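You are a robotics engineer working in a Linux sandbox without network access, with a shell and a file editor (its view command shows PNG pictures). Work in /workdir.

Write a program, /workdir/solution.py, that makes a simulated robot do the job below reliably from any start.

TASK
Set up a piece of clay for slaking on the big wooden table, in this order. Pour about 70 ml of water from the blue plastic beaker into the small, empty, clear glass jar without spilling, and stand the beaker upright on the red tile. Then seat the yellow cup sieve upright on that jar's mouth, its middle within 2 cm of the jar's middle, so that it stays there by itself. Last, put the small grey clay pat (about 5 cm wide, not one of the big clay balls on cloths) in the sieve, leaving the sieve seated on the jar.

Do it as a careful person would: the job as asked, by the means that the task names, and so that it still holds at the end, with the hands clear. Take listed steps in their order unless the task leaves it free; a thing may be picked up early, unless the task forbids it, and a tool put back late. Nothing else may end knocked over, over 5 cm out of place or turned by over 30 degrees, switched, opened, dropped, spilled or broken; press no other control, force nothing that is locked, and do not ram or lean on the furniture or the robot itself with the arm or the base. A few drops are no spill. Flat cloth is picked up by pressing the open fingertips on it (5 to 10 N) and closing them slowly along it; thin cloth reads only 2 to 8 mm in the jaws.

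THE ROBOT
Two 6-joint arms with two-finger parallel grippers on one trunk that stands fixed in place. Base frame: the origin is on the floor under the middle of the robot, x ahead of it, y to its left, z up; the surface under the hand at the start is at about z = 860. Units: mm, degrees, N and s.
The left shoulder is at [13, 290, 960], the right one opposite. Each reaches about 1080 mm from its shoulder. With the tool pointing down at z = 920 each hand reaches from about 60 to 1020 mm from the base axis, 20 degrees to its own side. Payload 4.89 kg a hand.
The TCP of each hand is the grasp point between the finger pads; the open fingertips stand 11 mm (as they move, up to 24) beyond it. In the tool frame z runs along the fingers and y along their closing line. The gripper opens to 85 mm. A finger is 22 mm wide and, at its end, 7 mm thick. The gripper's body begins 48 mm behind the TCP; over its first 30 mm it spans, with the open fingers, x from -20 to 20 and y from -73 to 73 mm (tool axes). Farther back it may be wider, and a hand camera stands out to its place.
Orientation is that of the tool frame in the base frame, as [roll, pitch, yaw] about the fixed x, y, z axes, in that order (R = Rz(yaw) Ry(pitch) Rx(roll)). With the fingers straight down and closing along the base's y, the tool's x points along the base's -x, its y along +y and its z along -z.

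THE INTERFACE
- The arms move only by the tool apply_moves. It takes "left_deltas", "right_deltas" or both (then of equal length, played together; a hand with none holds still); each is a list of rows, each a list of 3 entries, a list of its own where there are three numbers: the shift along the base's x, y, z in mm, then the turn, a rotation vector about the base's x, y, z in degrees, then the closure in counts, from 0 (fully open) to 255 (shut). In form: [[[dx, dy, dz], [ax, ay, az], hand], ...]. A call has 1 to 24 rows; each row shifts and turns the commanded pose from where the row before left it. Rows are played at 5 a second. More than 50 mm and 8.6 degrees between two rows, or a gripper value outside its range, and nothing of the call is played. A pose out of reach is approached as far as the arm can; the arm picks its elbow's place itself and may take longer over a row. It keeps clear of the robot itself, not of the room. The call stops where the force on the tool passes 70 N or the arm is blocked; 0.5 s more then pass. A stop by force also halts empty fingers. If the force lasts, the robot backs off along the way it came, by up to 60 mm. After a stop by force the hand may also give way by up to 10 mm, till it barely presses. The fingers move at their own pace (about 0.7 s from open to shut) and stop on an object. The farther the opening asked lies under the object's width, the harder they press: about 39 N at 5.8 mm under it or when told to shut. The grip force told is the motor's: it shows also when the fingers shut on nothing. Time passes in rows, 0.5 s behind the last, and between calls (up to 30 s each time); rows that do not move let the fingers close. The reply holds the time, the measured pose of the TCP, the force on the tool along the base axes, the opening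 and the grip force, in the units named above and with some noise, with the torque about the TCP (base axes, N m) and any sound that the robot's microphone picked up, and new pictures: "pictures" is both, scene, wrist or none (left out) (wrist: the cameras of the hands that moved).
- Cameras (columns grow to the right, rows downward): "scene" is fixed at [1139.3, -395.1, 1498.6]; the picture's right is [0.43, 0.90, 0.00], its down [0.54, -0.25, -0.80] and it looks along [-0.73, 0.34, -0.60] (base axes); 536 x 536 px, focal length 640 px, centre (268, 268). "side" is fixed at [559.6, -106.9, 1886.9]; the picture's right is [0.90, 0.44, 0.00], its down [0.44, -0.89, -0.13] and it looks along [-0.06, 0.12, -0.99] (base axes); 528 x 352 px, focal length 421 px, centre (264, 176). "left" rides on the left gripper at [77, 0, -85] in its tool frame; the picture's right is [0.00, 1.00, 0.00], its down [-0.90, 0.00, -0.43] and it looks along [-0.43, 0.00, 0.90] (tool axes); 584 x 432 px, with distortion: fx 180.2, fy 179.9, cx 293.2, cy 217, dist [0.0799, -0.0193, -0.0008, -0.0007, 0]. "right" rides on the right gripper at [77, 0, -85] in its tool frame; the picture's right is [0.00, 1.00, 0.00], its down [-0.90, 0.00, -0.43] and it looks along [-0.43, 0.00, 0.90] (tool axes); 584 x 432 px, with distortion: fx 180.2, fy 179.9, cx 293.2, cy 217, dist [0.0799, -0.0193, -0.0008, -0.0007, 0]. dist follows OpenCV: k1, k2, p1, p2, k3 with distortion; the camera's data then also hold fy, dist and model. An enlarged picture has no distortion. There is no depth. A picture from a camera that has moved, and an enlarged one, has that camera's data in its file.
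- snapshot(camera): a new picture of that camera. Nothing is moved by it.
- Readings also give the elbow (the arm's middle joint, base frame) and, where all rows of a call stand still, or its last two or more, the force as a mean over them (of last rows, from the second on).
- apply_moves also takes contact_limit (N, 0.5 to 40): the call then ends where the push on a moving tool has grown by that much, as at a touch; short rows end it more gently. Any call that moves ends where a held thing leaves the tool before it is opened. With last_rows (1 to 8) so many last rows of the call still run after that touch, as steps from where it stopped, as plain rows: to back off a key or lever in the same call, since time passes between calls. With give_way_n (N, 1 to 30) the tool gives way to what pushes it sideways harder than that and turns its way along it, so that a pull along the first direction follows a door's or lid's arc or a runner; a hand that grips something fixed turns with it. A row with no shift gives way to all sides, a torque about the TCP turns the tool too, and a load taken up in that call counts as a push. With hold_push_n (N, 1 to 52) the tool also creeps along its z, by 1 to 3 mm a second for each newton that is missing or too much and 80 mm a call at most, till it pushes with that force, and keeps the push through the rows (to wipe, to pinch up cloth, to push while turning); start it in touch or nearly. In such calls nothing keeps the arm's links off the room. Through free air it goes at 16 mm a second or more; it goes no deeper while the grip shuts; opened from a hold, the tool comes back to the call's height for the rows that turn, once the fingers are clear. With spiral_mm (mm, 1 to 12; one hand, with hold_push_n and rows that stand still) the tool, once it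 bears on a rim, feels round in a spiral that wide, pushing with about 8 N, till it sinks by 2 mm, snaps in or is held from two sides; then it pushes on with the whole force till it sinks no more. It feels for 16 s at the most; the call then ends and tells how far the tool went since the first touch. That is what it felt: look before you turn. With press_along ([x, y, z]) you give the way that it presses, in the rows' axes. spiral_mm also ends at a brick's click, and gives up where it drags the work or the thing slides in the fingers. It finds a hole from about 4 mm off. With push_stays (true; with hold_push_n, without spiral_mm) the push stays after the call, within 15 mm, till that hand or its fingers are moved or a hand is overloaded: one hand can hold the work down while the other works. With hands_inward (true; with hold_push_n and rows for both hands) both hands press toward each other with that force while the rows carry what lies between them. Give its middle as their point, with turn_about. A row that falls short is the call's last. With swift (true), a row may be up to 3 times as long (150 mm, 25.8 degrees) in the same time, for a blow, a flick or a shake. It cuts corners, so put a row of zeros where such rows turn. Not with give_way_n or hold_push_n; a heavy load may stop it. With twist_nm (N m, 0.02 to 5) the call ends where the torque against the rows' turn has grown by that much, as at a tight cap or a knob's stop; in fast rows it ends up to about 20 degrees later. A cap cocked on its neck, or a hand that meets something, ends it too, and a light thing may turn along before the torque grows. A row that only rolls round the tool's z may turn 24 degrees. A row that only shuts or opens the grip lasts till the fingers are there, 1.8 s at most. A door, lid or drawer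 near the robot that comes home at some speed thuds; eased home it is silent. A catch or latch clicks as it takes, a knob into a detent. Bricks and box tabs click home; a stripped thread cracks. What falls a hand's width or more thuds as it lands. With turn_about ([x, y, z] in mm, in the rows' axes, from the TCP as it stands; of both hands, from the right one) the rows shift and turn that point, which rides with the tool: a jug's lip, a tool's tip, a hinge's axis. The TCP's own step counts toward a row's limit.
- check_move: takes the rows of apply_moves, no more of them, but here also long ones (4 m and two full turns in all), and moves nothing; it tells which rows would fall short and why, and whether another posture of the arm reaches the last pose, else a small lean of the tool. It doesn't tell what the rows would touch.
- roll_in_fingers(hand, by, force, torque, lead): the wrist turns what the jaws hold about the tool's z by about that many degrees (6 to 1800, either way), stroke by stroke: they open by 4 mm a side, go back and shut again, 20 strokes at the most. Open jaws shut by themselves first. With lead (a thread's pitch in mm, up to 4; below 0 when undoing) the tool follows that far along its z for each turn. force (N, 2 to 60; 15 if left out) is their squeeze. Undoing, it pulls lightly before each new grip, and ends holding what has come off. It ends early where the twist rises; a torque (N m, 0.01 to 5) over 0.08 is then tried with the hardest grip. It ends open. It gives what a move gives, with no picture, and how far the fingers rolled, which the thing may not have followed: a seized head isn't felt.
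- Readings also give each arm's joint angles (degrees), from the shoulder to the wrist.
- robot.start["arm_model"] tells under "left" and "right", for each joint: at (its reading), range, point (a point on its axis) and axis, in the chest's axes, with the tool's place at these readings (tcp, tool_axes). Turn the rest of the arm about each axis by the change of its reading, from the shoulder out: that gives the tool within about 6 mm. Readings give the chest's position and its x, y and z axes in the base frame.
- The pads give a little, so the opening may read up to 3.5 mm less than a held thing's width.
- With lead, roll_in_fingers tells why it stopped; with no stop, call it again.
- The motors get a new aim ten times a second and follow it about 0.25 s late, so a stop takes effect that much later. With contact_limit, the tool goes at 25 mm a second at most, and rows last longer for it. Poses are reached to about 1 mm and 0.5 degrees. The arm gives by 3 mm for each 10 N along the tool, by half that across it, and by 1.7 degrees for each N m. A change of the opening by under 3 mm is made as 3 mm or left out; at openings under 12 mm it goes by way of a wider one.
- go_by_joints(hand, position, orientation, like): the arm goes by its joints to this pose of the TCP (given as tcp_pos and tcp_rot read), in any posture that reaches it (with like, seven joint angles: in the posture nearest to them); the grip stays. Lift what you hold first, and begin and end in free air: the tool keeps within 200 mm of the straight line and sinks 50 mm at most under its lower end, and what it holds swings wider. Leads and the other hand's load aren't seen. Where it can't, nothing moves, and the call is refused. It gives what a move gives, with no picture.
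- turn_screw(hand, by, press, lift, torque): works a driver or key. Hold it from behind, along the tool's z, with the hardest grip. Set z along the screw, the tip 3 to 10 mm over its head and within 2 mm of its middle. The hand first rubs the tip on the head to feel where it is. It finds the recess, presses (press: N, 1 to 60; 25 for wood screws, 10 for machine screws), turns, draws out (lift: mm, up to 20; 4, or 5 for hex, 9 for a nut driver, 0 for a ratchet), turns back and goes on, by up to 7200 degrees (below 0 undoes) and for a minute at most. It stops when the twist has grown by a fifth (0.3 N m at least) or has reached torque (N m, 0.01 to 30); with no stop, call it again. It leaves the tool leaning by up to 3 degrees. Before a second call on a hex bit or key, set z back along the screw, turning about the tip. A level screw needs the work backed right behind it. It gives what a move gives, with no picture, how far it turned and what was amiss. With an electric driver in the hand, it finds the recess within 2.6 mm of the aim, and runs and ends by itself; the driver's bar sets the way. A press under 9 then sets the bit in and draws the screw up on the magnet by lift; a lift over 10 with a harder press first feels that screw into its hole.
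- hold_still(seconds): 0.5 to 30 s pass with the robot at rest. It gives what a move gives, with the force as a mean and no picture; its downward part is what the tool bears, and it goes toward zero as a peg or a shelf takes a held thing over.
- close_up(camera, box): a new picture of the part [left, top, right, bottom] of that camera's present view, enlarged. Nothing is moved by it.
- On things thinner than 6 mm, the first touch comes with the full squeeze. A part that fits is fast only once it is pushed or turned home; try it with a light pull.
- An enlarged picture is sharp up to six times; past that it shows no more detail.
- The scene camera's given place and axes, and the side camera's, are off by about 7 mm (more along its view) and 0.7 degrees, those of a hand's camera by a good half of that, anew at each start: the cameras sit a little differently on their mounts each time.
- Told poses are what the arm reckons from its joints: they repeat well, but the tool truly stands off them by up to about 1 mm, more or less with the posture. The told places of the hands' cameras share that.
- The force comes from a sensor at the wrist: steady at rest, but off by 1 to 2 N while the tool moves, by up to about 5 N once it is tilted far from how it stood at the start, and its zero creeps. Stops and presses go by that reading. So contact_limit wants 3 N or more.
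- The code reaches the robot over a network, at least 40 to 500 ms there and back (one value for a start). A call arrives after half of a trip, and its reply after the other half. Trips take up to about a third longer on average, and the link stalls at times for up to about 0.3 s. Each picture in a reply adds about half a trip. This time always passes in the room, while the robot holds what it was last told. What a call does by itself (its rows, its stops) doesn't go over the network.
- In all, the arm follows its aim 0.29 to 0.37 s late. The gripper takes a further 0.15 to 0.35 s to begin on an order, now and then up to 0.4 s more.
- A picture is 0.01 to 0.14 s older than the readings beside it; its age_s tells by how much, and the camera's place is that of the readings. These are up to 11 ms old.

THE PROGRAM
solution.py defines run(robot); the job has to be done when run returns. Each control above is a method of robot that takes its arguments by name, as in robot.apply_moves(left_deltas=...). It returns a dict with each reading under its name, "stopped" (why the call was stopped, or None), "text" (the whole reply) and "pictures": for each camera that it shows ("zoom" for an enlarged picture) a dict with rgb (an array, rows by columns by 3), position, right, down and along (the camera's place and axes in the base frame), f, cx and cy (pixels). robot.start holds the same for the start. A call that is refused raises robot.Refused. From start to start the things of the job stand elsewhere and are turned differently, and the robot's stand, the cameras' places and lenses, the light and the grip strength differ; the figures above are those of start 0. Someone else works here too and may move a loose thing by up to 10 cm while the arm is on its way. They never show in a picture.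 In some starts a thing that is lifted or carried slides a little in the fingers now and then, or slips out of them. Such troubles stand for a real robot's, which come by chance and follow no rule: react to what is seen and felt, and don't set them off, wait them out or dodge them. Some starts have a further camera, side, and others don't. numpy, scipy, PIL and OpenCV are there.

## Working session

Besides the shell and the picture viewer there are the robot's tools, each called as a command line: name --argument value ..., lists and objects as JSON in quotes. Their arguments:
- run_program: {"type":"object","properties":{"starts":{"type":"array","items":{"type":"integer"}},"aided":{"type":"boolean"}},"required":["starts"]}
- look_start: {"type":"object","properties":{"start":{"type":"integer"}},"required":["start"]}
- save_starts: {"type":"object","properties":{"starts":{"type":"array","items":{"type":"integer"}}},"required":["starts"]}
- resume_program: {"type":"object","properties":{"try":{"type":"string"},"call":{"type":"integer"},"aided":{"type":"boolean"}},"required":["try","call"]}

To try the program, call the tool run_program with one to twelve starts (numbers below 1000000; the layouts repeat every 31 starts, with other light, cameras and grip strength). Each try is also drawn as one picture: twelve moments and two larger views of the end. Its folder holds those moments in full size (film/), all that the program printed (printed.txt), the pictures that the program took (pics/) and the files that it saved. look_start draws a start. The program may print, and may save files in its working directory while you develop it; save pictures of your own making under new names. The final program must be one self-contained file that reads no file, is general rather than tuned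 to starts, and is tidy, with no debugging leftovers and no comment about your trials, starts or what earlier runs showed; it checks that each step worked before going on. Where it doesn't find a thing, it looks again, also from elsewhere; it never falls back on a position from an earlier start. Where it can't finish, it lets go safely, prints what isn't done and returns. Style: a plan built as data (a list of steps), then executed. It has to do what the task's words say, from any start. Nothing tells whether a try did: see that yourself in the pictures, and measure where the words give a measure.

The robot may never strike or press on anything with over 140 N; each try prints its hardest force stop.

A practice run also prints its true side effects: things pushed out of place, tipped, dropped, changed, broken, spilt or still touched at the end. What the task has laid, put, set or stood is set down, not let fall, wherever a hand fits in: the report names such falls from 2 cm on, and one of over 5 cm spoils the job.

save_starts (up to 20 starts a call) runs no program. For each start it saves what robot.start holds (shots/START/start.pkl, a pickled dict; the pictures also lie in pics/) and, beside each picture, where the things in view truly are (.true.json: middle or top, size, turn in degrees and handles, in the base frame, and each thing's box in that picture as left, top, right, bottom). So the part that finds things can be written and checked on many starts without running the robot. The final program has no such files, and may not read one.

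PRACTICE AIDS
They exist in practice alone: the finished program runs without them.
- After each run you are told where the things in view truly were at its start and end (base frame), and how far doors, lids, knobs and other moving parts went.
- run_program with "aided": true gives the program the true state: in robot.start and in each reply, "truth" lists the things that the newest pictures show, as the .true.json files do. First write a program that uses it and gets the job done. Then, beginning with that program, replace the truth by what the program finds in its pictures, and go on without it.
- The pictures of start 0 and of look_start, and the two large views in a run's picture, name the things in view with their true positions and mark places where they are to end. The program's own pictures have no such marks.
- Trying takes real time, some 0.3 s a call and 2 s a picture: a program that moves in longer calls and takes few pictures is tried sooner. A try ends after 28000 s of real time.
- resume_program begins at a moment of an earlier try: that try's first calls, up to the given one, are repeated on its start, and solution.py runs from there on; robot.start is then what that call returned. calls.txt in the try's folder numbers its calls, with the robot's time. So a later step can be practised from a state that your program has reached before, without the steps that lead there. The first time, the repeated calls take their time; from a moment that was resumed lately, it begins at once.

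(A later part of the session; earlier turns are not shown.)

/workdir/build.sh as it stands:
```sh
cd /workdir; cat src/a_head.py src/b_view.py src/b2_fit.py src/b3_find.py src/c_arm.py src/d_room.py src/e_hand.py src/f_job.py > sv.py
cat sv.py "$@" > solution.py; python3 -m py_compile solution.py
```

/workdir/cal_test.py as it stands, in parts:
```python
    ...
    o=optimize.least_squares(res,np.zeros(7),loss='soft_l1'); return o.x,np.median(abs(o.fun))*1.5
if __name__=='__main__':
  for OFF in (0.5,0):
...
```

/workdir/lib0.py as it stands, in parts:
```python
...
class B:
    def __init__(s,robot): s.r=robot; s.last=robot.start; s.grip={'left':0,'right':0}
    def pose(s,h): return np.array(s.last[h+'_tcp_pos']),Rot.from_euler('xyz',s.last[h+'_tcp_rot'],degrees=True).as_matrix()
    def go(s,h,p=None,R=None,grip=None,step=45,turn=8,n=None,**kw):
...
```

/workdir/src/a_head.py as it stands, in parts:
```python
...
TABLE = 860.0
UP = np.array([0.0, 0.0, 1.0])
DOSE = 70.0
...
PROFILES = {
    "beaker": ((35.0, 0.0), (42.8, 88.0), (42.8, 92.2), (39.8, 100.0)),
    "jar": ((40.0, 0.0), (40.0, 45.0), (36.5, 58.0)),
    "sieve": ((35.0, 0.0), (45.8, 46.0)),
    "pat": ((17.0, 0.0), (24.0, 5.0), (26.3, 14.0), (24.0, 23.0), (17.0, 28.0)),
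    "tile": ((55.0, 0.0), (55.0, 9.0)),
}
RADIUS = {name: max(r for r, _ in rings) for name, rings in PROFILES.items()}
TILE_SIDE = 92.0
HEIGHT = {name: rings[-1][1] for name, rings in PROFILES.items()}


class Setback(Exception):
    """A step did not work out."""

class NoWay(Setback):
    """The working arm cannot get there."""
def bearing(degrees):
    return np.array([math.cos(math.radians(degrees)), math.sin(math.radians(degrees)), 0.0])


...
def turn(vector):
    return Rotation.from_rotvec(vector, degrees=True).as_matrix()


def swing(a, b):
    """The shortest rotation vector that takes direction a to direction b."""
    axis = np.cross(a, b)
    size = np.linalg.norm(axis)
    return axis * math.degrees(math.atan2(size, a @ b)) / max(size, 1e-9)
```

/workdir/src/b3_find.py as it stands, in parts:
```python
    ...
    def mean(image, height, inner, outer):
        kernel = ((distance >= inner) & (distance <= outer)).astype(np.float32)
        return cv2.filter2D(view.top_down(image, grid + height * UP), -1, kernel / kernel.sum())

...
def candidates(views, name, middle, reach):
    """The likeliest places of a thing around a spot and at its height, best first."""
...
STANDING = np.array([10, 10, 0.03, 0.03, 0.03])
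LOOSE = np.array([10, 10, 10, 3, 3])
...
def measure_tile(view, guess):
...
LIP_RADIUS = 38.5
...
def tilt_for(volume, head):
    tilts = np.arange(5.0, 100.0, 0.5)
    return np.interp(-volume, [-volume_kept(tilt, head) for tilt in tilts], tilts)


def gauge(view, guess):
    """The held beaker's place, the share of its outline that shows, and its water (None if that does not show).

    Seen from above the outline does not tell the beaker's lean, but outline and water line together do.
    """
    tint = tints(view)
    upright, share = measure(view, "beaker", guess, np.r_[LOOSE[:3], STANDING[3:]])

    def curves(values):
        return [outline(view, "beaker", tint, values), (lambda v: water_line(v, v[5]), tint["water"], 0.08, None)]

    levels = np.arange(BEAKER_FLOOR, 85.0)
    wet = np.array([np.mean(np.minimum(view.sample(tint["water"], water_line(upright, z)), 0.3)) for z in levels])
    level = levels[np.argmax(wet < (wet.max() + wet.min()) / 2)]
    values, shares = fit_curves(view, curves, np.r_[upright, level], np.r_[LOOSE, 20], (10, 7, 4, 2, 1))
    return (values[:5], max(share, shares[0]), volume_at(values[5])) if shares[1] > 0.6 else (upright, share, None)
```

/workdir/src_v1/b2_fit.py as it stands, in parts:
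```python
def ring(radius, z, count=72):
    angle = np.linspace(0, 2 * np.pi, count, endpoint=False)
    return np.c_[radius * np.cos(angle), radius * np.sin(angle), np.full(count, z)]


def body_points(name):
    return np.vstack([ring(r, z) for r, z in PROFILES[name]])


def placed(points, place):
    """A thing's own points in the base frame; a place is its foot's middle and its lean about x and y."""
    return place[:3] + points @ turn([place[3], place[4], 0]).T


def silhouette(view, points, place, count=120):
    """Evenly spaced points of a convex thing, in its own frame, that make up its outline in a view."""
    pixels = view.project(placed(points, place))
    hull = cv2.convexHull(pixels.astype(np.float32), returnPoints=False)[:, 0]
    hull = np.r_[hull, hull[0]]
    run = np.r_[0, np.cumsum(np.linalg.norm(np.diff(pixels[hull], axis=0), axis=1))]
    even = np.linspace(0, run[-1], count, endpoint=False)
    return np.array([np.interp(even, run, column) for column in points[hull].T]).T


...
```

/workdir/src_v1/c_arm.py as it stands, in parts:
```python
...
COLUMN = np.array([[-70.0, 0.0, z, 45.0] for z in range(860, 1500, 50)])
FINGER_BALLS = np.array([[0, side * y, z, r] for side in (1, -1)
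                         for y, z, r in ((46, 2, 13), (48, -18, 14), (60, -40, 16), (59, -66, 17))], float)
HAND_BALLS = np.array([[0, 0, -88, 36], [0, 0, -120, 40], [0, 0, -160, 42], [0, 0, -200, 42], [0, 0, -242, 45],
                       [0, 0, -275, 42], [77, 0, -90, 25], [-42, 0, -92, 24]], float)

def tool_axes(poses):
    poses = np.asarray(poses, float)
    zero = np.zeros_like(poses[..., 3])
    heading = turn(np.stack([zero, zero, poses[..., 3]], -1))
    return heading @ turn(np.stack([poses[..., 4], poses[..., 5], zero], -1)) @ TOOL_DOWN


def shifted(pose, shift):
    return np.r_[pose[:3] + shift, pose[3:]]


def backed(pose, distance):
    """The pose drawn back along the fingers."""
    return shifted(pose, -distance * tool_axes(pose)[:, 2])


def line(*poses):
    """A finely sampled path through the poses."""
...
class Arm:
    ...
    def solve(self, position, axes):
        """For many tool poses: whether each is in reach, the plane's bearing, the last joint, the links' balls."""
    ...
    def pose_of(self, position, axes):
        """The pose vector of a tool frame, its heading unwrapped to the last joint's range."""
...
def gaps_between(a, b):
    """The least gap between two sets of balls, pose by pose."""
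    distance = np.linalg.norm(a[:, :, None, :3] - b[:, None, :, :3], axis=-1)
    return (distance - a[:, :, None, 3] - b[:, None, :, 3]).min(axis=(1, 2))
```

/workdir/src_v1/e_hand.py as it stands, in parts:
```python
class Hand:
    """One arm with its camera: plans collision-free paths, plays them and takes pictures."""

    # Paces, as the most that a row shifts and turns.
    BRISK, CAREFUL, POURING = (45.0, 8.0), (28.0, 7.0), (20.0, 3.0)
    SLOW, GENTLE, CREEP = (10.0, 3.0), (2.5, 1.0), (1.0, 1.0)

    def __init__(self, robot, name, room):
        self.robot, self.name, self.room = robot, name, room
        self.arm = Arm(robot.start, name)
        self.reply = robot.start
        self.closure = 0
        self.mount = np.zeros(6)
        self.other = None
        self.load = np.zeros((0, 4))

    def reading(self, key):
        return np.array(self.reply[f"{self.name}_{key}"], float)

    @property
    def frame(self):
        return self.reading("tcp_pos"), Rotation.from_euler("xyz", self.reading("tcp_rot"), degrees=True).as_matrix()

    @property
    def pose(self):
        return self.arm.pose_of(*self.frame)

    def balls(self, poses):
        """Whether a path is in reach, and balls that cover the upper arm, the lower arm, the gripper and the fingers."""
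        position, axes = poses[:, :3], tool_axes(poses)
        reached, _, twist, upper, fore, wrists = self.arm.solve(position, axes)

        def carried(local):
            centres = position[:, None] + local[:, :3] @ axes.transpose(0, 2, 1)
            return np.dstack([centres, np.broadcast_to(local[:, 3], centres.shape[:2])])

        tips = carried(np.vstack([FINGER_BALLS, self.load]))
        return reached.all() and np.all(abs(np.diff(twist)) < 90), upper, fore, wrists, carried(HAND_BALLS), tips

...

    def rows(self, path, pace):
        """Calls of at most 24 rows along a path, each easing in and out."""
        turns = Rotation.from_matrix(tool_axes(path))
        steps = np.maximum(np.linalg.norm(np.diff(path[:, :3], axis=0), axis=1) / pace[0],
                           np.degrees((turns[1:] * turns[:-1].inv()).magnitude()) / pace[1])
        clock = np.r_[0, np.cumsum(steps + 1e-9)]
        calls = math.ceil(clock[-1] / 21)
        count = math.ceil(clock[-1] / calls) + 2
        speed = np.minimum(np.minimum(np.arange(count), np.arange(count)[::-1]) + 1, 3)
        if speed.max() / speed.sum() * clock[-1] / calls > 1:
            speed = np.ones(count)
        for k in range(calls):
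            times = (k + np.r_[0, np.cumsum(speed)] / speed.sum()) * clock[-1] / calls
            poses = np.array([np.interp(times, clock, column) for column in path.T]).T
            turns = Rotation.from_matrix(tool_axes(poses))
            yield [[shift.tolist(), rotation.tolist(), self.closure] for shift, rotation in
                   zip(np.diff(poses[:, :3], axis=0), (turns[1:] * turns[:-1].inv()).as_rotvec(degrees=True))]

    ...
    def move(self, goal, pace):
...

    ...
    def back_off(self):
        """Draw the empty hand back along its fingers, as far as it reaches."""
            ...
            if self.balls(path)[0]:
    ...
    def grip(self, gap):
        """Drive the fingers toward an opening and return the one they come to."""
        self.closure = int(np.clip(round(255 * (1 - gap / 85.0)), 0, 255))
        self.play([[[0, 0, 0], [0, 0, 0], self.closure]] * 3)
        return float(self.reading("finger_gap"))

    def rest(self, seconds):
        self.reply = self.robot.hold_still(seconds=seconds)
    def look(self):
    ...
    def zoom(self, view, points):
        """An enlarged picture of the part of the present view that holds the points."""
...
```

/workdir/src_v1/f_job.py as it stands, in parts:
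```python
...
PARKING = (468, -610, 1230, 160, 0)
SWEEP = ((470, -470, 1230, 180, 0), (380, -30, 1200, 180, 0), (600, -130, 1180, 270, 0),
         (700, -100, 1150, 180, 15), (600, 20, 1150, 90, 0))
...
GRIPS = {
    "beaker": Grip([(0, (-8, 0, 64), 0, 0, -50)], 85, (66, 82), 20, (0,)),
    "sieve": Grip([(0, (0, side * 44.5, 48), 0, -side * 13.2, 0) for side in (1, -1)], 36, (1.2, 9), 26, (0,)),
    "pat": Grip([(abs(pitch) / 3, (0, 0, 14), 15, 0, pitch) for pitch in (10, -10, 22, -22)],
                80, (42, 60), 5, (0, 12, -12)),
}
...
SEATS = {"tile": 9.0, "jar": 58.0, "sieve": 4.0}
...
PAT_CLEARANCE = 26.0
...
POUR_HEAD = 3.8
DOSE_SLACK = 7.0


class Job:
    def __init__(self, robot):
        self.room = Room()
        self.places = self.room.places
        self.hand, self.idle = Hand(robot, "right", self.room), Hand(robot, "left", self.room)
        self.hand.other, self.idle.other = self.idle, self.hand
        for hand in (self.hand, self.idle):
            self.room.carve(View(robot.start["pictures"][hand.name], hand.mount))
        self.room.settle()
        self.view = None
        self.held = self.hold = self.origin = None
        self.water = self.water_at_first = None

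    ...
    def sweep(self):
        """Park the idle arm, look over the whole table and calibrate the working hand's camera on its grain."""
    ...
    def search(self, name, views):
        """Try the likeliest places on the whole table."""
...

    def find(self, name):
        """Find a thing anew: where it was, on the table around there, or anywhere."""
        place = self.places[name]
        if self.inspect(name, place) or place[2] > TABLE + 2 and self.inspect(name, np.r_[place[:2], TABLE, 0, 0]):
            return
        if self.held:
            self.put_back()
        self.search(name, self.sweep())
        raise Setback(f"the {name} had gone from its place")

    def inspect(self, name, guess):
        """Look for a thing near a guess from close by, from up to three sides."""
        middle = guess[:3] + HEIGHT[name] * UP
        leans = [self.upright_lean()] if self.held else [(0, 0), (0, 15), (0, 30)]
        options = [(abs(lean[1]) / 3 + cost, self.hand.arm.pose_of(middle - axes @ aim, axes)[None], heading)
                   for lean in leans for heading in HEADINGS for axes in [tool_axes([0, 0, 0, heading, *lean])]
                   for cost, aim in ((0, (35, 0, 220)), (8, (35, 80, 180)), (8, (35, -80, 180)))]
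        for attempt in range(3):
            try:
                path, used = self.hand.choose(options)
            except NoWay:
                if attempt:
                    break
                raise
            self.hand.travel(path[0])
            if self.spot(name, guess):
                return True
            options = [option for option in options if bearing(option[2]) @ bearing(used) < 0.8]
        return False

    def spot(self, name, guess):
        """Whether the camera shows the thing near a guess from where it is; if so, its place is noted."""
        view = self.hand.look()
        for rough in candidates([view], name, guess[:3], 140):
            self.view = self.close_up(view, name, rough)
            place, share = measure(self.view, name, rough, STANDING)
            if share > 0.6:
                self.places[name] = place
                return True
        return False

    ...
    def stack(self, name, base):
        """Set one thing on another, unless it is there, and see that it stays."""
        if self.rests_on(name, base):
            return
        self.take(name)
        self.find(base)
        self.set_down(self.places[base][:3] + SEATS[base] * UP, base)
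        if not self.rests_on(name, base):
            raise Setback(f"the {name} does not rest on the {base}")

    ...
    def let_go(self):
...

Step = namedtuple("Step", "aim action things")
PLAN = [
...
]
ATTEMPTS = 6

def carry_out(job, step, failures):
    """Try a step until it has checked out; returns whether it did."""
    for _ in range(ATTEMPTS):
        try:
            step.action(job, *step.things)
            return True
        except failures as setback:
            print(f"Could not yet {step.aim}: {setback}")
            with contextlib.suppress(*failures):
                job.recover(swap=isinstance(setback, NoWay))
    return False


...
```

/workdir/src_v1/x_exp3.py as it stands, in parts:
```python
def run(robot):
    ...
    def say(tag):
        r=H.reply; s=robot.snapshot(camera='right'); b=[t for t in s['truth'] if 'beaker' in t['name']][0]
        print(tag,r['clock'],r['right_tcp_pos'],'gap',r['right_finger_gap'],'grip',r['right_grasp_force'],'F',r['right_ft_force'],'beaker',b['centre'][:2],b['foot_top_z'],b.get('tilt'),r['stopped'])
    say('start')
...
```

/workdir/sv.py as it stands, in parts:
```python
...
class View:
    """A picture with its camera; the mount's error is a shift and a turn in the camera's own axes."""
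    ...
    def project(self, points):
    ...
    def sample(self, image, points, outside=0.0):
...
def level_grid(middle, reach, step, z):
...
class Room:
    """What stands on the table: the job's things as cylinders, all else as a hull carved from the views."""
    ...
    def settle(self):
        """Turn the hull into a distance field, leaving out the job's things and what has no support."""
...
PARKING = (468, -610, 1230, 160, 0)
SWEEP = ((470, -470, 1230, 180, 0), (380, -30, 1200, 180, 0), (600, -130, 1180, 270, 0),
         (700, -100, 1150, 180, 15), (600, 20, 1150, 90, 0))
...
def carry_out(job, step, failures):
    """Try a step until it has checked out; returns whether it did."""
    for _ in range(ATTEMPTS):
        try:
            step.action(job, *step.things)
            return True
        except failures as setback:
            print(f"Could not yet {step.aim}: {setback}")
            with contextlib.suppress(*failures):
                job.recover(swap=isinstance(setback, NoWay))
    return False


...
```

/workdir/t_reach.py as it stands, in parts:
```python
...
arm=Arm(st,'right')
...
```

```bash
cd /workdir && cat > edit.py <<'EOF'
def sub(path, old, new):
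    path='/workdir/src/'+path; s=open(path).read(); assert s.count(old)==1,(path,old[:60],s.count(old)); open(path,'w').write(s.replace(old,new))
def between(path, a, b, new):
    path='/workdir/src/'+path; s=open(path).read(); assert s.count(a)==1,(a,s.count(a)); i=s.index(a); j=s.index(b,i+1) if b else len(s); open(path,'w').write(s[:i]+new+s[j:])
EOF
python3 - <<'EOF'
from edit import *
sub('a_head.py','TILE_SIDE = 92.0\n','')
sub('a_head.py','''for name, rings in PROFILES.items()}


class Setback''','''for name, rings in PROFILES.items()}
TILE_SIDE = 90.0
# A load is carried no higher than this over what lies under it, so that it comes to no harm if it slips.
CARRY = 22.0


class Setback''')
sub('c_arm.py','''

def tool_axes(''','''GRIPPER_CORNERS = np.array([[a * x, b * y, z] for a in (1, -1) for b in (1, -1)
                            for x, y, z in ((11, 55, 18), (20, 73, -48), (20, 40, -70))], float)


def tool_axes(''')
f='e_hand.py'
sub(f,'''    BRISK, CAREFUL, POURING = (45.0, 8.0), (28.0, 7.0), (20.0, 3.0)
''','''    BRISK, CARRYING, TIPPING, POURING = (45.0, 8.0), (18.0, 6.0), (28.0, 7.0), (20.0, 3.0)
''')
sub(f,'''        self.load = np.zeros((0, 4))

    def reading''','''        self.load = np.zeros((0, 4))
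        (position, axes), picture = self.frame, robot.start["pictures"][name]
        in_tool = {key: picture[key] @ axes for key in ("right", "down", "along")}
        self.eye = View({**picture, **in_tool, "position": (picture["position"] - position) @ axes}, self.mount)

    def reading''')
sub(f,'''    @property
    def frame(self):''','''    @property
    def gap(self):
        return float(self.reading("finger_gap"))

    @property
    def frame(self):''')
between(f,'    def balls(self, poses):','    def rows(self','''    def carry_height(self, pose):
        """The TCP's height at which the load, leaning as in a pose, just clears the table."""
        return TABLE + CARRY - np.min(self.load[:, :3] @ tool_axes(pose)[2] - self.load[:, 3] + 2)

    def shown(self, poses, points):
        """For each pose, the share of the points that the camera would show past the gripper and its load."""
        free = np.ones(self.eye.rgb.shape[:2], np.float32)
        for part in (GRIPPER_CORNERS, self.load[:, :3]):
            cover = cv2.convexHull(self.eye.project(part).astype(np.int32))
            cv2.polylines(cv2.fillConvexPoly(free, cover, 0), [cover], True, 0, 20)
        return self.eye.sample(free, (points - poses[:, None, :3]) @ tool_axes(poses)).mean(axis=1)

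    def balls(self, poses):
        """Whether a path is in reach, and balls that cover the arm's parts, the gripper, the fingers and the load."""
        position, axes = poses[:, :3], tool_axes(poses)
        reached, _, twist, upper, fore, wrists = self.arm.solve(position, axes)

        def carried(local):
            centres = position[:, None] + local[:, :3] @ axes.transpose(0, 2, 1)
            return np.dstack([centres, np.broadcast_to(local[:, 3], centres.shape[:2])])

        reached = reached.all() and np.all(abs(np.diff(twist)) < 90)
        return reached, upper, fore, wrists, carried(HAND_BALLS), carried(FINGER_BALLS), carried(self.load)

    def clearance(self, path, near=()):
        """The least gap along a path, very negative if it is out of reach; the gripper may come close to `near`."""
        reached, upper, fore, wrists, gripper, fingers, load = self.balls(path)
        if not reached:
            return -1000.0
        body, front = np.hstack([wrists, gripper]), np.hstack([wrists, gripper, fingers, load])
        other = np.hstack([*self.other.balls(self.other.pose[None])[1:], COLUMN[None]])
        return min(self.room.gaps(np.hstack([fore, wrists])).min(),
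                   self.room.gaps(gripper, near).min(),
                   self.room.gaps(np.hstack([fingers, load]), near).min() + 10,
                   np.min(body[..., 2] - body[..., 3]) - TABLE,
                   np.min(fingers[..., 2] - fingers[..., 3]) - TABLE + 20,
                   np.min(load[..., 0], initial=math.inf) - Room.CORNER[0] + 25,
                   gaps_between(front, upper).min() - 10,
                   gaps_between(np.hstack([upper, fore, front]), other).min() - 20)

    def way_to(self, goal):
        """The lowest roomy path that swings round the arm's base, or None.  A load goes round things, not over."""
        start, loaded = self.pose, len(self.load) > 0
        level = line(start, goal)
        ends = level[[0, -1], :2] - self.arm.base[:2]
        span = np.linspace(*np.linalg.norm(ends, axis=1), len(level))
        angle = np.linspace(*np.arctan2(ends[:, 1], ends[:, 0]), len(level))
        bow = np.sin(np.linspace(0, np.pi, len(level)))
        heights = np.full(len(level), self.carry_height(start)) if loaded else level[:, 2].copy()
        rises = sorted({0, 25, 50, 80, 115, 150, max(goal[2] - heights.min(), 0)})
        at_start, at_goal = self.clearance(start[None]), self.clearance(goal[None])
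        best, best_gap = None, min(5, at_start - 2) - 3
        for rise, detour in itertools.product(rises, (0, 60, -60, 120, -120) if loaded else (0,)):
            level[:, :2] = self.arm.base[:2] + (span + detour * bow)[:, None] * np.c_[np.cos(angle), np.sin(angle)]
            level[:, 2] = np.maximum(heights, heights.min() + rise)
            path = line(start, *level, goal)
            gap = self.clearance(path)
            if gap > best_gap + 3:
                best, best_gap = path, gap
            if best is not None and best_gap > min(33, at_start, at_goal) - 5:
                break
        return best

    def travel(self, goal):
        path = self.way_to(goal)
        if path is None:
            raise NoWay(f"the {self.name} arm has no free way")
        self.follow(path, self.CARRYING if len(self.load) else self.BRISK)

    def choose(self, options, near=()):
        """Of (cost, path, label) options, the roomiest and handiest whose start the hand can get to."""
        heading = self.pose[3]
        rated = [(self.clearance(path, near), cost + abs(path[0, 3] - heading) / 40, path, label)
                 for cost, path, label in options]
        for gap, _, path, label in sorted(rated, key=lambda option: option[1] - min(option[0], 35))[:20]:
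            if gap > 3 and self.way_to(path[0]) is not None:
                return path, label
        raise NoWay(f"the {self.name} arm has no room for the move")

''')
sub(f,'''        return float(self.reading("finger_gap"))

    def rest''','''        return self.gap

    def rest''')

f='b3_find.py'
sub(f,'''    upright, share = measure(view, "beaker", guess, np.r_[LOOSE[:3], STANDING[3:]])
''','''    upright, share = measure(view, "beaker", guess, np.r_[LOOSE[:3], STANDING[3:]])
    if lean_of(guess) > 15:
        return upright, share, None
''')
sub('b2_fit.py','''def silhouette(''','''def lean_of(place):
    return math.hypot(place[3], place[4])


def silhouette(''')

f='f_job.py'
sub(f,'(380, -30, 1200, 180, 0)','(290, -30, 1200, 180, 0)')
sub(f,'(0, side * 44.5, 48)','(0, side * 43, 41)')
sub(f,'''DOSE_SLACK = 7.0
''','''DOSE_SLACK = 7.0
# A thing that has slid this far in the fingers is set down and gripped anew.
SLIDE_LIMIT = 9.0
''')
sub(f,'self.held = self.hold = self.origin = None','self.held = self.hold = self.first_hold = self.first_gap = None')
between(f,'    def find(self, name):','Step = namedtuple','''    def find(self, name):
        """Find a thing anew: where it was, on the table around there, or anywhere."""
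        place = self.places[name]
        if self.inspect(name, place) or place[2] > TABLE + 2 and self.inspect(name, np.r_[place[:2], TABLE, 0, 0]):
            return
        self.put_aside()
        self.search(name, self.sweep())
        raise Setback(f"the {name} had gone from its place")

    def vantages(self, name, guess):
        """Poses, each with its cost, from which the camera shows a thing; a load stays low and beside it."""
        hand, top = self.hand, guess[:3] + HEIGHT[name] * UP
        if not self.held:
            return [(pitch / 3 + abs(side) / 10, np.r_[top - tool_axes(pose) @ (35, side, 220 - abs(side) / 2), pose[3:]])
                    for heading in HEADINGS for pitch in (0, 15, 30) for side in (0, 80, -80)
                    for pose in [np.array([0, 0, 0, heading, 0, pitch])]]
        here = np.r_[hand.pose[:4], self.upright_lean()]
        low = hand.carry_height(here)
        poses = np.array([[*(top + reach * bearing(side))[:2], low + rise, heading, *here[4:]]
                          for side in range(0, 360, 30) for reach in (100, 130, 160)
                          for rise in (0, 30, 60, 90) for heading in HEADINGS])
        hidden = 1 - hand.shown(poses, placed(body_points(name)[::6], guess))
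        costs = 100 * hidden + (poses[:, 2] - low) / 3 + np.linalg.norm(poses[:, :2] - here[:2], axis=1) / 20
        return [(costs[k], poses[k]) for k in np.argsort(costs)[:400] if hidden[k] < 0.15]

    def inspect(self, name, guess):
        """Look for a thing near a guess from close by, from up to three sides."""
        options = [(cost, self.hand.arm.pose(pose[:3], *pose[3:])[None], pose[3])
                   for cost, pose in self.vantages(name, guess)]
        for attempt in range(3):
            try:
                path, used = self.hand.choose(options)
            except NoWay:
                if attempt:
                    break
                raise
            self.hand.travel(path[0])
            if self.spot(name, guess):
                return True
            options = [option for option in options if bearing(option[2]) @ bearing(used) < 0.7]
        return False

    def spot(self, name, guess):
        """Whether the camera shows the thing at or near a guess from where it is; if so, its place is noted."""
        def shows_at(rough, enough):
            self.view = self.close_up(view, name, rough)
            place, share = measure(self.view, name, rough, STANDING)
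            if share > enough:
                self.places[name] = place
            return share > enough

        view = self.hand.look()
        return shows_at(guess, 0.75) or any(shows_at(rough, 0.6) for rough in candidates([view], name, guess[:3], 140))

    def close_up(self, view, name, place):
        margin = 14 if self.held == name else 25
        return self.hand.zoom(view, placed(np.vstack([ring(r + margin, z) for r, z in PROFILES[name]]), place))

    def check_place(self, name):
        """Make sure that what shows of a thing beside the held one is where it was last seen."""
        place = self.places[name]
        shown = self.hand.shown(self.hand.pose[None], placed(ring(RADIUS[name], HEIGHT[name]), place))[0]
        if shown > 0.25:
            seen, share = measure(self.close_up(self.hand.look(), name, place), name, place, STANDING)
            if share < 0.3 * shown or np.linalg.norm(seen - place) > 5:
                raise Setback(f"the {name} has moved")

    # Holding

    def held_place(self):
        position, axes = self.hand.frame
        return np.r_[position + axes @ self.hold[0], swing(UP, axes @ self.hold[1])[:2]]

    def note_hold(self, place):
        """Remember how the held thing sits in the tool, and cover it with balls for the path planning."""
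        position, axes = self.hand.frame
        self.hold = (place[:3] - position) @ axes, turn([*place[3:5], 0])[:, 2] @ axes
        radii, heights = np.transpose(PROFILES[self.held])
        shell = np.vstack([ring(np.interp(z, heights, radii) - 4, z, 12) for z in np.linspace(6, heights[-1] - 6, 4)])
        self.hand.load = np.c_[(placed(shell, place) - position) @ axes, np.full(len(shell), 8.0)]

    def drop_hold(self, foot):
        self.places[self.held] = np.r_[foot, 0, 0]
        self.held, self.hand.load = None, np.zeros((0, 4))

    def check_hold(self):
        """Measure how the thing sits in the fingers by now, and make sure that it is still held well."""
        hand, name = self.hand, self.held
        view, place = hand.look(), self.held_place()
        if not GRIPS[name].widths[0] < hand.gap < GRIPS[name].widths[1]:
            self.drop_hold(np.r_[place[:2], TABLE])
            raise Setback(f"the {name} is not in the fingers")
        if name == "beaker":
            place, share, water = gauge(self.close_up(view, name, place), place)
            self.water = water or self.water
        elif name == "sieve":
            place, share = measure(self.close_up(view, name, place), name, place, LOOSE)
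        else:
            share = float(hand.gap > self.first_gap - 3)
        if share > 0.5:
            self.note_hold(place)
        if share <= 0.5 or np.linalg.norm(self.hold[0] - self.first_hold[0]) > SLIDE_LIMIT:
            raise Setback(f"the {name} has slid in the fingers")

    def upright_lean(self):
        """The tool's roll and pitch at which the held thing is upright."""
        position, axes = self.hand.frame
        return self.hand.arm.pose_of(position, turn(swing(axes @ self.hold[1], UP)) @ axes)[4:]

    # Picking up and putting down

    def take(self, name):
        """Pick a thing up, looking at it anew on the way in, and hold it upright."""
        hand, grip = self.hand, GRIPS[name]

        def grasp(heading, way):
            _, point, behind, roll, pitch = way
            place = self.places[name]
            axes = turn([*place[3:], 0]) @ tool_axes([0, 0, 0, heading, roll, pitch])
            return backed(hand.arm.pose_of(placed(turn(heading * UP) @ point, place), axes), behind)

        def lift(heading, way):
            raised = shifted(grasp(heading, way), CARRY * UP)
            return raised, hand.arm.pose(raised[:3], heading, *way[3:])

        def approach(*choice):
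            return line(backed(grasp(*choice), 100), grasp(*choice), *lift(*choice))

        def close_in():
            path, choice = hand.choose([(way[0], approach(heading, way), (heading, way))
                                        for way in grip.ways for heading in HEADINGS], [name])
            hand.travel(path[0])
            hand.grip(grip.opening)
            for distance in (45, 30):
                expected = self.places[name]
                seen = self.spot(name, expected)
                if not seen or np.linalg.norm(self.places[name] - expected) > 12:
                    hand.move(path[0], hand.SLOW)
                    self.find(name)
                    return None
                hand.move(backed(grasp(*choice), distance), hand.SLOW)
            if hand.feel(grasp(*choice), hand.SLOW, 10) > 4:
                raise Setback(f"the fingers met something on the way to the {name}")
            return lift(*choice)

        way_up = next(filter(None, (close_in() for _ in range(4))), None)
        if way_up is None:
            raise Setback(f"the {name} does not stay where it was seen")
        self.held, self.first_gap = name, hand.grip(0)
        self.note_hold(self.places.pop(name))
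        self.first_hold = self.hold
        hand.follow(line(hand.pose, *way_up), hand.SLOW)
        self.check_hold()

    def set_down(self, foot, base=None):
        """Lower the held thing until it stands on a base or on the table, let go and draw back."""
        hand, name, grip = self.hand, self.held, GRIPS[self.held]
        release = foot + (PAT_CLEARANCE if base == "sieve" else 0) * UP
        hover = CARRY + (self.places[base][2] + HEIGHT[base] - release[2] if base else 0)

        def seated(heading, tip, lean):
            axes = tool_axes([0, 0, 0, heading, lean[0], lean[1] + tip])
            middle = self.hold[0] + self.hold[1] * HEIGHT[name] / 2
            return hand.arm.pose_of(release + HEIGHT[name] / 2 * UP - axes @ middle, axes)

        def descent(heading, tip, lean):
            pose = seated(heading, tip, lean)
            return line(shifted(pose, hover * UP), pose, backed(pose, 70))

        lean = self.upright_lean()
        path, choice = hand.choose([(abs(tip) / 2, descent(heading, tip, lean), (heading, tip))
                                    for tip in grip.tips for heading in HEADINGS],
                                   [base, "jar"] if base == "sieve" else [base])
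        hand.travel(path[0])
        if base:
            self.check_hold()
            self.check_place(base)
        goal = seated(*choice, self.upright_lean())
        hand.move(shifted(goal, hover * UP), hand.SLOW)
        if base == "sieve":
            off = hand.feel(goal, hand.GENTLE, 4)
        else:
            off = hand.feel(shifted(goal, 5 * UP), hand.GENTLE, 4)
            off = off + 5 if off > 2 else hand.feel(shifted(goal, -6 * UP), hand.CREEP, 3) - 6
        if base and not -5 < off < 15:
            hand.move(path[0], hand.SLOW)
            raise Setback(f"the {name} does not come to rest where it should")
        opening = min(hand.gap + grip.release, 85)
        for _ in range(3):
            if hand.grip(opening) > opening - 1.5:
                break
            hand.grip(0)
            hand.move(shifted(hand.pose, 4 * UP), hand.GENTLE)
        self.drop_hold(foot)
        hand.back_off()

    def put_aside(self):
        """Set what is held down on the nearest free spot of the table."""
        if not self.held:
            return
        hand, place = self.hand, self.held_place()
        if lean_of(place) > 15:
            hand.move(np.r_[hand.pose[:3] + 35 * UP, hand.pose[3], self.upright_lean()], hand.SLOW)
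        spots = level_grid(place, 240, 20, TABLE).reshape(-1, 3)
        gaps = self.room.gaps(np.c_[spots + 10 * UP, np.full(len(spots), RADIUS[self.held])])
        costs = np.linalg.norm(spots - place[:3], axis=1) - 5 * np.minimum(gaps, 45) + 5 * np.maximum(270 - spots[:, 0], 0)
        self.set_down(spots[costs.argmin()])

    def rests_on(self, name, base):
        """Whether a fresh look shows the one thing seated on the other."""
        seat = self.places[base] + np.r_[SEATS[base] * UP, 0, 0]
        if self.held or np.linalg.norm((self.places[name] - seat)[:2]) > 40:
            return False
        if name == "pat":
            return self.inspect(base, self.places[base]) and pat_share(self.view, self.places[base]) > 0.55
        if not self.inspect(name, seat):
            return False
        if name == "beaker":
            seat, share = measure_tile(self.view, self.places[base])
            if share < 0.15:
                return False
        return np.linalg.norm((self.places[name] - seat)[:2]) < 10

    def stack(self, name, base):
        """Set one thing on another, unless it is there, and see that it stays."""
        if self.rests_on(name, base):
            return
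        if not self.held:
            self.take(name)
        self.find(base)
        self.set_down(self.places[base][:3] + SEATS[base] * UP, base)
        if not self.rests_on(name, base):
            raise Setback(f"the {name} does not rest on the {base}")

    # Pouring

    def pouring_path(self, heading, skew, first, last, step=2.0):
        """Poses that tilt the beaker from beside the jar, its lip going low over the jar's middle.

        skew turns the way it tips against the hand's heading.
        """
        upright = tool_axes([0, 0, 0, heading, *self.upright_lean()])
        toward = bearing(heading + skew)
        lip = self.hold[0] + (HEIGHT["beaker"] * UP + LIP_RADIUS * toward) @ upright
        poses = []
        for tilt in np.linspace(first, last, math.ceil(abs(last - first) / step) + 1):
            wall_clears = HEIGHT["jar"] + 8 + max(40.5 / math.tan(math.radians(max(tilt - 3, 1))), 0)
            aim = np.interp(tilt, (0, 38), (-70, 4)) * toward + min(HEIGHT["beaker"] + CARRY, wall_clears) * UP
            axes = turn(np.cross(UP, toward) * tilt) @ upright
            poses.append(self.hand.arm.pose_of(self.places["jar"][:3] + aim - axes @ lip, axes))
        return np.array(poses)

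    def tip_out(self, keep):
        """Pour into the jar until the beaker keeps only so much."""
        hand = self.hand
        self.find("jar")
        ready, last = tilt_for(self.water, 0) - 12, tilt_for(keep, POUR_HEAD)
        path, choice = hand.choose([(abs(skew) / 2, self.pouring_path(heading, skew, 0, last + 3, 12), (heading, skew))
                                    for skew in (0, 25, -25, 50, -50) for heading in range(0, 360, 10)], ["jar"])

        def tilt(start, end, pace):
            hand.follow(line(hand.pose, *self.pouring_path(*choice, start, end)), pace)

        hand.travel(path[0])
        self.check_hold()
        self.check_place("jar")
        tilt(0, ready, hand.TIPPING)
        self.check_hold()
        self.check_place("jar")
        tilt(ready, last, hand.POURING)
        hand.rest(2.0)
        self.water = keep
        tilt(last, 0, hand.TIPPING)
        hand.rest(1.0)
        self.check_hold()

    def pour(self):
        """Pour, gauge by the beaker's level what has gone, and top up if that is too little."""
        self.take("beaker")
        if self.water is None:
            raise Setback("the water line in the beaker does not show")
        self.water_at_first = self.water_at_first or self.water
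        keep = self.water_at_first - DOSE
        for _ in range(3):
            if self.water > keep + DOSE_SLACK:
                self.tip_out(keep)
        if self.water > keep + DOSE_SLACK:
            raise Setback("too little water has gone into the jar")

    # Recovering

    def recover(self, swap):
        """Set down what is held and bring the hand clear; change hands if this one cannot reach."""
        hand = self.hand
        hand.rest(1.0)
        if self.held:
            with contextlib.suppress(Setback):
                self.check_hold()
        if self.held:
            self.put_aside()
        elif hand.pose[2] < TABLE + 180:
            if hand.gap > 1:
                hand.grip(min(hand.gap + 20, 85))
            hand.back_off()
        if swap:
            self.hand, self.idle = self.idle, self.hand
            self.sweep()


''')
sub(f,'''            with contextlib.suppress(*failures):
                job.let_go()
''','')
sub(f,'ATTEMPTS = 6','ATTEMPTS = 8')
sub(f,'''        if not self.held:
            self.take(name)
        self.find(base)''','''        self.take(name)
        self.find(base)''')
sub(f,'''and hold it upright."""
        hand, grip''','''and hold it upright."""
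        if self.held == name:
            self.check_hold()
            return
        hand, grip''')
EOF
cat > src/x_dev.py <<'EOF'


import pickle, time, builtins
NAMES={'beaker':'empty casting beaker','jar':'slip jar','tile':'glazed tile','sieve':'cup sieve','pat':'clay pat'}
JOB=[]; TR=open('trace.txt','w',buffering=1)
def say(*a): builtins.print(*a,file=TR)
def print(*a): builtins.print(f'[{SPY.n}]',*a); say('!!!',*a)
def HELD(): return JOB[0].held if JOB else None
_init=Job.__init__
def init(s,r): JOB[:]=[s]; s.held=None; _init(s,r)
Job.__init__=init
TRUTH={}; LOG=[]; CLOCK=[0]; TAKEN=set()
def note_truth(reply):
    CLOCK[0]=reply.get('clock',CLOCK[0]); TAKEN.add(HELD())
    for t in reply.get('truth',[]) or []:
        for k,n in NAMES.items():
            if t['name']==n:
                new=np.r_[t['centre'][:2],t['foot_top_z'][0],t.get('tilt',0)]
                if k in TRUTH and k not in TAKEN and np.linalg.norm(new[:2]-TRUTH[k][:2])>8: print('MOVED',k,TRUTH[k],'->',new,'tcp',reply.get('right_tcp_pos'))
                TRUTH[k]=new
class Spy:
    def __init__(s,r): s._r=r; s.start=r.start; s.Refused=r.Refused; note_truth(r.start); s.n=0
    def __getattr__(s,k):
        f=getattr(s._r,k)
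        def g(**kw):
            r=f(**kw); s.n+=1; note_truth(r)
            if r.get('stopped'): say(f'   [{s.n}] stopped:',r['stopped'][:90],r['right_tcp_pos'])
            return r
        return g
_measure=measure
def measure(view,name,guess,spread):
    p,sh=_measure(view,name,guess,spread)
    T=TRUTH.get(name)
    if spread is LOOSE or spread is STANDING: say(f'   [{SPY.n} t{CLOCK[0]:.0f}] {name} {"loose" if spread is LOOSE else "stand"} share {sh:.2f} at {p.round(1)} guess-off {(guess-p)[:3].round(0)}', '' if T is None else f'ERR {(p[:3]-T[:3]).round(1)} tilt {T[3]}')
    LOG.append((SPY.n,name,guess,spread,T,JOB[0].hand.mount,view.told[0],view.focal[0],p,sh))
    return p,sh
_me=mount_error
def mount_error(views):
    m,n=_me(views); say('   mount',m.round(2),n); return m,n
_feel=Hand.feel
def feel(s,goal,pace,force):
    left=_feel(s,goal,pace,force); say('   feel left',round(left,1),'force',s.reading('ft_force'),'pose',s.pose.round(1)); return left
Hand.feel=feel
_grip=Hand.grip
def grip(s,gap):
    g=_grip(s,gap); say('   grip',round(float(gap),1),'->',g,s.reading('grasp_force'),s.reading('ft_force')); return g
Hand.grip=grip
_follow=Hand.follow
def follow(s,path,pace):
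    if len(s.load) and pace is Hand.CARRYING: say(f'   [{SPY.n}] carry {np.linalg.norm(np.diff(path[:,:3],axis=0),axis=1).sum():.0f} mm, median foot {np.median(path[:,2])-s.carry_height(path[0])+CARRY:.0f} max {path[:,2].max()-s.carry_height(path[0])+CARRY:.0f}, turn {path[-1,3]-path[0,3]:.0f}, gap {s.clearance(path):.0f}')
    _follow(s,path,pace)
Hand.follow=follow
_shown=Hand.shown
def shown(s,poses,points):
    r=_shown(s,poses,points)
    if len(poses)==1: say('   shown',r.round(2))
    return r
Hand.shown=shown
def scene_zoom(X,rad,cam='scene'):
    v=View(SPY.start['pictures'][cam],np.zeros(6)); u=v.project(np.array([X],float))[0]; r=v.focal[0]*rad/np.linalg.norm(X-v.position)
    H,W=v.rgb.shape[:2]
    try: SPY.close_up(camera=cam,box=[int(max(0,u[0]-r)),int(max(0,u[1]-r)),int(min(W,u[0]+r)),int(min(H,u[1]+r))])
    except Exception as e: say(e)

_gauge=gauge
def gauge(view,guess):
    p,sh,w=_gauge(view,guess); T=TRUTH.get('beaker')
    say(f'   [{SPY.n} t{CLOCK[0]:.0f}] GAUGE {p.round(1)} share {sh:.2f} water {w if w is None else round(w,1)} moved-in-hand {(p-guess).round(1)} truth {T}'); return p,sh,w
_ps=pat_share
def pat_share(v,s):
    r=_ps(v,s); say('   pat share',round(r,2)); return r
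def traced(cls,k):
    f=getattr(cls,k)
    def g(s,*a,**kw):
        say(f' > {k}',[x if isinstance(x,str) else np.round(x,1) for x in a if isinstance(x,(str,float)) ],f'[{SPY.n} t{CLOCK[0]:.0f} real {time.time()-T0:.0f}]')
        r=f(s,*a,**kw)
        if isinstance(r,(bool,np.bool_)): say(f' < {k}',r)
        return r
    setattr(cls,k,g)
for k in ('sweep','take','set_down','rests_on','check_place','tip_out','recover','find','search'): traced(Job,k)
_choose=Hand.choose
def choose(s,options,near=()):
    p,l=_choose(s,options,near); say('   choose',s.name,l,'gap',round(s.clearance(p,near)),p[0].round(0)); return p,l
Hand.choose=choose
_run=run
def run(robot):
    global SPY,T0
    np.set_printoptions(suppress=True,linewidth=200,legacy='1.25')
    SPY=Spy(robot); T0=time.time()
    try: _run(SPY)
    finally:
        pickle.dump(LOG,open('log.pkl','wb')); print('real',round(time.time()-T0),'cpu',round(time.process_time()))
EOF
sh build.sh src/x_dev.py; cat t_reach.py | head -60
```

```text
from sv import *
import pickle
st=pickle.load(open('shots/1/start.pkl','rb'))
arm=Arm(st,'right')
def pour_pose(jar,az,psi,th):
    R0=tool_axes([0,0,0,az,0,-50]); d=bearing(az+psi)
    foot_t=R0.T@(8*bearing(az)-64*UP)
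    lip_t=foot_t+R0.T@(100*UP+38.5*d)
    t=math.radians(th)
    h=max(0,min(100*math.cos(t)+5*math.sin(t), (40.5)/math.tan(max(t-.05,.01))))+7
    L=jar+(58+h)*UP+4*d
    R=turn(np.cross(UP,d)*th)@R0
    return L-R@lip_t,R
def ok(P):
    r,pl,tw,*_=arm.solve(np.array([p for p,_ in P]),np.array([R for _,R in P])); return r.all() and np.all(abs(np.diff(tw))<90)
for x in (706,806,856,906):
  for y in (-265,-115,-15,85):
    jar=np.array([x,y,860.])
    print(x,y,{psi:[az for az in range(0,360,10) if ok([pour_pose(jar,az,psi,t) for t in range(0,90,8)])] for psi in (0,)},{psi:sum(ok([pour_pose(jar,az,psi,t) for t in range(0,90,8)]) for az in range(0,360,10)) for psi in (20,-20,40,-40,60,-60)})
print('pat')
for x,y in ((843,-28),(785,173),(885,173),(785,273),(856,244),(943,-28),(906,-15),(713,274),(580,309)):
    for z in (889,950):
        out={}
        for pitch in (0,15,25):
            n=0
            for az in range(0,360,15):
              for sg in (1,-1):
                R=tool_axes([0,0,0,az,0,sg*pitch]); p=np.array([x,y,z])
                n+=ok([(p-k*R[:,2],R) for k in (0,50,110)])
            out[pitch]=n
        print(x,y,z,out)
```

```bash
cd /workdir && cat > t_plan.py <<'EOF'
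"""kinematic dry run with stubbed perception"""
import sv,pickle,json,sys,glob,time,builtins
from sv import *
NAMES={'beaker':'empty casting beaker','jar':'slip jar','tile':'glazed tile','sieve':'cup sieve','pat':'clay pat'}
def truth(n):
    out={}
    for f in glob.glob(f'shots/{n}/pics/*.true.json'):
        d=json.load(open(f)); d=d if isinstance(d,list) else [v for v in d.values() if isinstance(v,list) and v and isinstance(v[0],dict)][0]
        for t in d: out[t['name']]=t
    return out
class Fake:
    class Refused(Exception): pass
    def __init__(s,n):
        s.start=pickle.load(open(f'shots/{n}/start.pkl','rb')); s.r={k:v for k,v in s.start.items() if k not in('pictures',)}; s.rows=0
    def apply_moves(s,pictures=None,contact_limit=None,**kw):
        for k,rows in kw.items():
            h=k.split('_')[0]; assert len(rows)<=24
            for sh,ro,c in rows:
                assert np.linalg.norm(sh)<=50 and np.linalg.norm(ro)<=8.6
                s.r[h+'_tcp_pos']=np.array(s.r[h+'_tcp_pos'])+sh
                s.r[h+'_tcp_rot']=(Rotation.from_rotvec(ro,degrees=True)*Rotation.from_euler('xyz',s.r[h+'_tcp_rot'],degrees=True)).as_euler('xyz',degrees=True)
                s.r[h+'_finger_gap']=85*(1-c/255); s.rows+=1
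        return dict(s.r)
    def hold_still(s,seconds): return dict(s.r)
def trial(n,shift=None,verbose=False):
    T=truth(n); P={k:np.r_[T[v]['centre'][:2],860,0,0] for k,v in NAMES.items()}
    for k,d in (shift or {}).items(): P[k][:2]+=d
    log=[]
    def sweep(s):
        def go(hand, x, y, z, heading, pitch): hand.travel(hand.arm.pose([x, y * hand.arm.side, z], heading * hand.arm.side, 0, pitch))
        go(s.idle,*PARKING)
        for st in SWEEP: go(s.hand,*st)
        c=s.room.cells; u=np.zeros(Room.SHAPE,bool)
        for k,t in T.items():
            if k in NAMES.values() or 'size' not in t: continue
            r=max(t['size'][:2])/2+15
            if r<250: u|=(np.linalg.norm(c[...,:2]-t['centre'][:2],axis=-1)<r)&(c[...,2]<t['foot_top_z'][1]+15)
        s.room.unseen=u; s.room.settle()
    def search(s,name,views): s.inspect(name,P[name])
    def spot(s,name,guess): s.places[name]=guess; s.view=None; return True
    def check_hold(s): s.water=s.water or 110
    Job.sweep,Job.search,Job.spot,Job.check_hold=sweep,search,spot,check_hold
    Job.check_place=lambda s,name: log.append(f"{name[0]}{s.hand.shown(s.hand.pose[None], placed(ring(RADIUS[name], HEIGHT[name]), s.places[name]))[0]:.1f}")
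    sv.pat_share=lambda *a:1; sv.measure_tile=lambda v,g:(g,1)
    def feel(s,goal,pace,force):
        if pace is Hand.CREEP: goal=shifted(goal,6*UP); s.move(goal,pace); return 6
        s.move(goal,pace); return 0
    Hand.feel=feel
    def follow(s,path,pace):
        if len(s.load) and pace is Hand.CARRYING:
            z=path[:,2]-s.carry_height(path[0])+CARRY; log.append(f'[{np.linalg.norm(np.diff(path[:,:2],axis=0),axis=1).sum():.0f} z{np.median(z):.0f}/{z.max():.0f} t{path[-1,3]-path[0,3]:.0f} g{s.clearance(path):.0f}]')
        FOLLOW(s,path,pace)
    Hand.follow=follow
    sv.print=lambda *a: log.append('!'+' '.join(map(str,a)).replace('Could not yet ','')[:90]+'!')
    t0=time.time(); r=Fake(n); sv.run(r)
    print(n,shift or '',f'{time.time()-t0:.0f}s rows {r.rows}',' '.join(log),flush=True)
FOLLOW=Hand.follow
if __name__=='__main__':
    for n in sys.argv[1:]: trial(int(n))
EOF
python3 t_plan.py 0 3 5
```

```text
0  9s rows 1453 [110 z22/22 t0 g56] [143 z22/22 t0 g31] j0.7 j0.6 !stand the beaker on the tile: the right arm has no room for the move! [20 z22/22 t-0 g36] !stand the beaker on the tile: the left arm has no room for the move! [0 z22/22 t0 g36] !stand the beaker on the tile: the right arm has no room for the move! [0 z22/22 t0 g56] !stand the beaker on the tile: the left arm has no room for the move! [0 z22/22 t0 g36] !stand the beaker on the tile: the right arm has no room for the move! [0 z22/22 t-0 g56] !stand the beaker on the tile: the left arm has no room for the move! [0 z22/22 t0 g36] !stand the beaker on the tile: the right arm has no room for the move! [0 z22/22 t0 g56] !stand the beaker on the tile: the left arm has no room for the move! [0 z22/22 t0 g36] !Not done: stand the beaker on the tile; seat the sieve on the jar; put the pat in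 the siev!
3  8s rows 1463 [171 z22/22 t-15 g83] [224 z22/22 t30 g33] j0.7 j0.6 !stand the beaker on the tile: the right arm has no room for the move! [20 z22/22 t-0 g38] !stand the beaker on the tile: the left arm has no room for the move! [0 z22/22 t0 g52] !stand the beaker on the tile: the right arm has no room for the move! [0 z22/22 t0 g56] !stand the beaker on the tile: the left arm has no room for the move! [0 z22/22 t0 g52] !stand the beaker on the tile: the right arm has no room for the move! [0 z22/22 t0 g56] !stand the beaker on the tile: the left arm has no room for the move! [0 z22/22 t0 g52] !stand the beaker on the tile: the right arm has no room for the move! [0 z22/22 t0 g56] !stand the beaker on the tile: the left arm has no room for the move! [0 z22/22 t0 g52] !Not done: stand the beaker on the tile; seat the sieve on the jar; put the pat in the siev!
5  9s rows 1455 [29 z22/22 t-0 g83] [143 z22/22 t0 g32] j0.7 j0.6 !stand the beaker on the tile: the right arm has no room for the move! [20 z22/22 t0 g36] !stand the beaker on the tile: the left arm has no room for the move! [0 z22/22 t0 g36] !stand the beaker on the tile: the right arm has no room for the move! [0 z22/22 t0 g56] !stand the beaker on the tile: the left arm has no room for the move! [0 z22/22 t0 g36] !stand the beaker on the tile: the right arm has no room for the move! [0 z22/22 t0 g56] !stand the beaker on the tile: the left arm has no room for the move! [0 z22/22 t0 g36] !stand the beaker on the tile: the right arm has no room for the move! [0 z22/22 t-0 g56] !stand the beaker on the tile: the left arm has no room for the move! [0 z22/22 t0 g36] !Not done: stand the beaker on the tile; seat the sieve on the jar; put the pat in the siev!
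```

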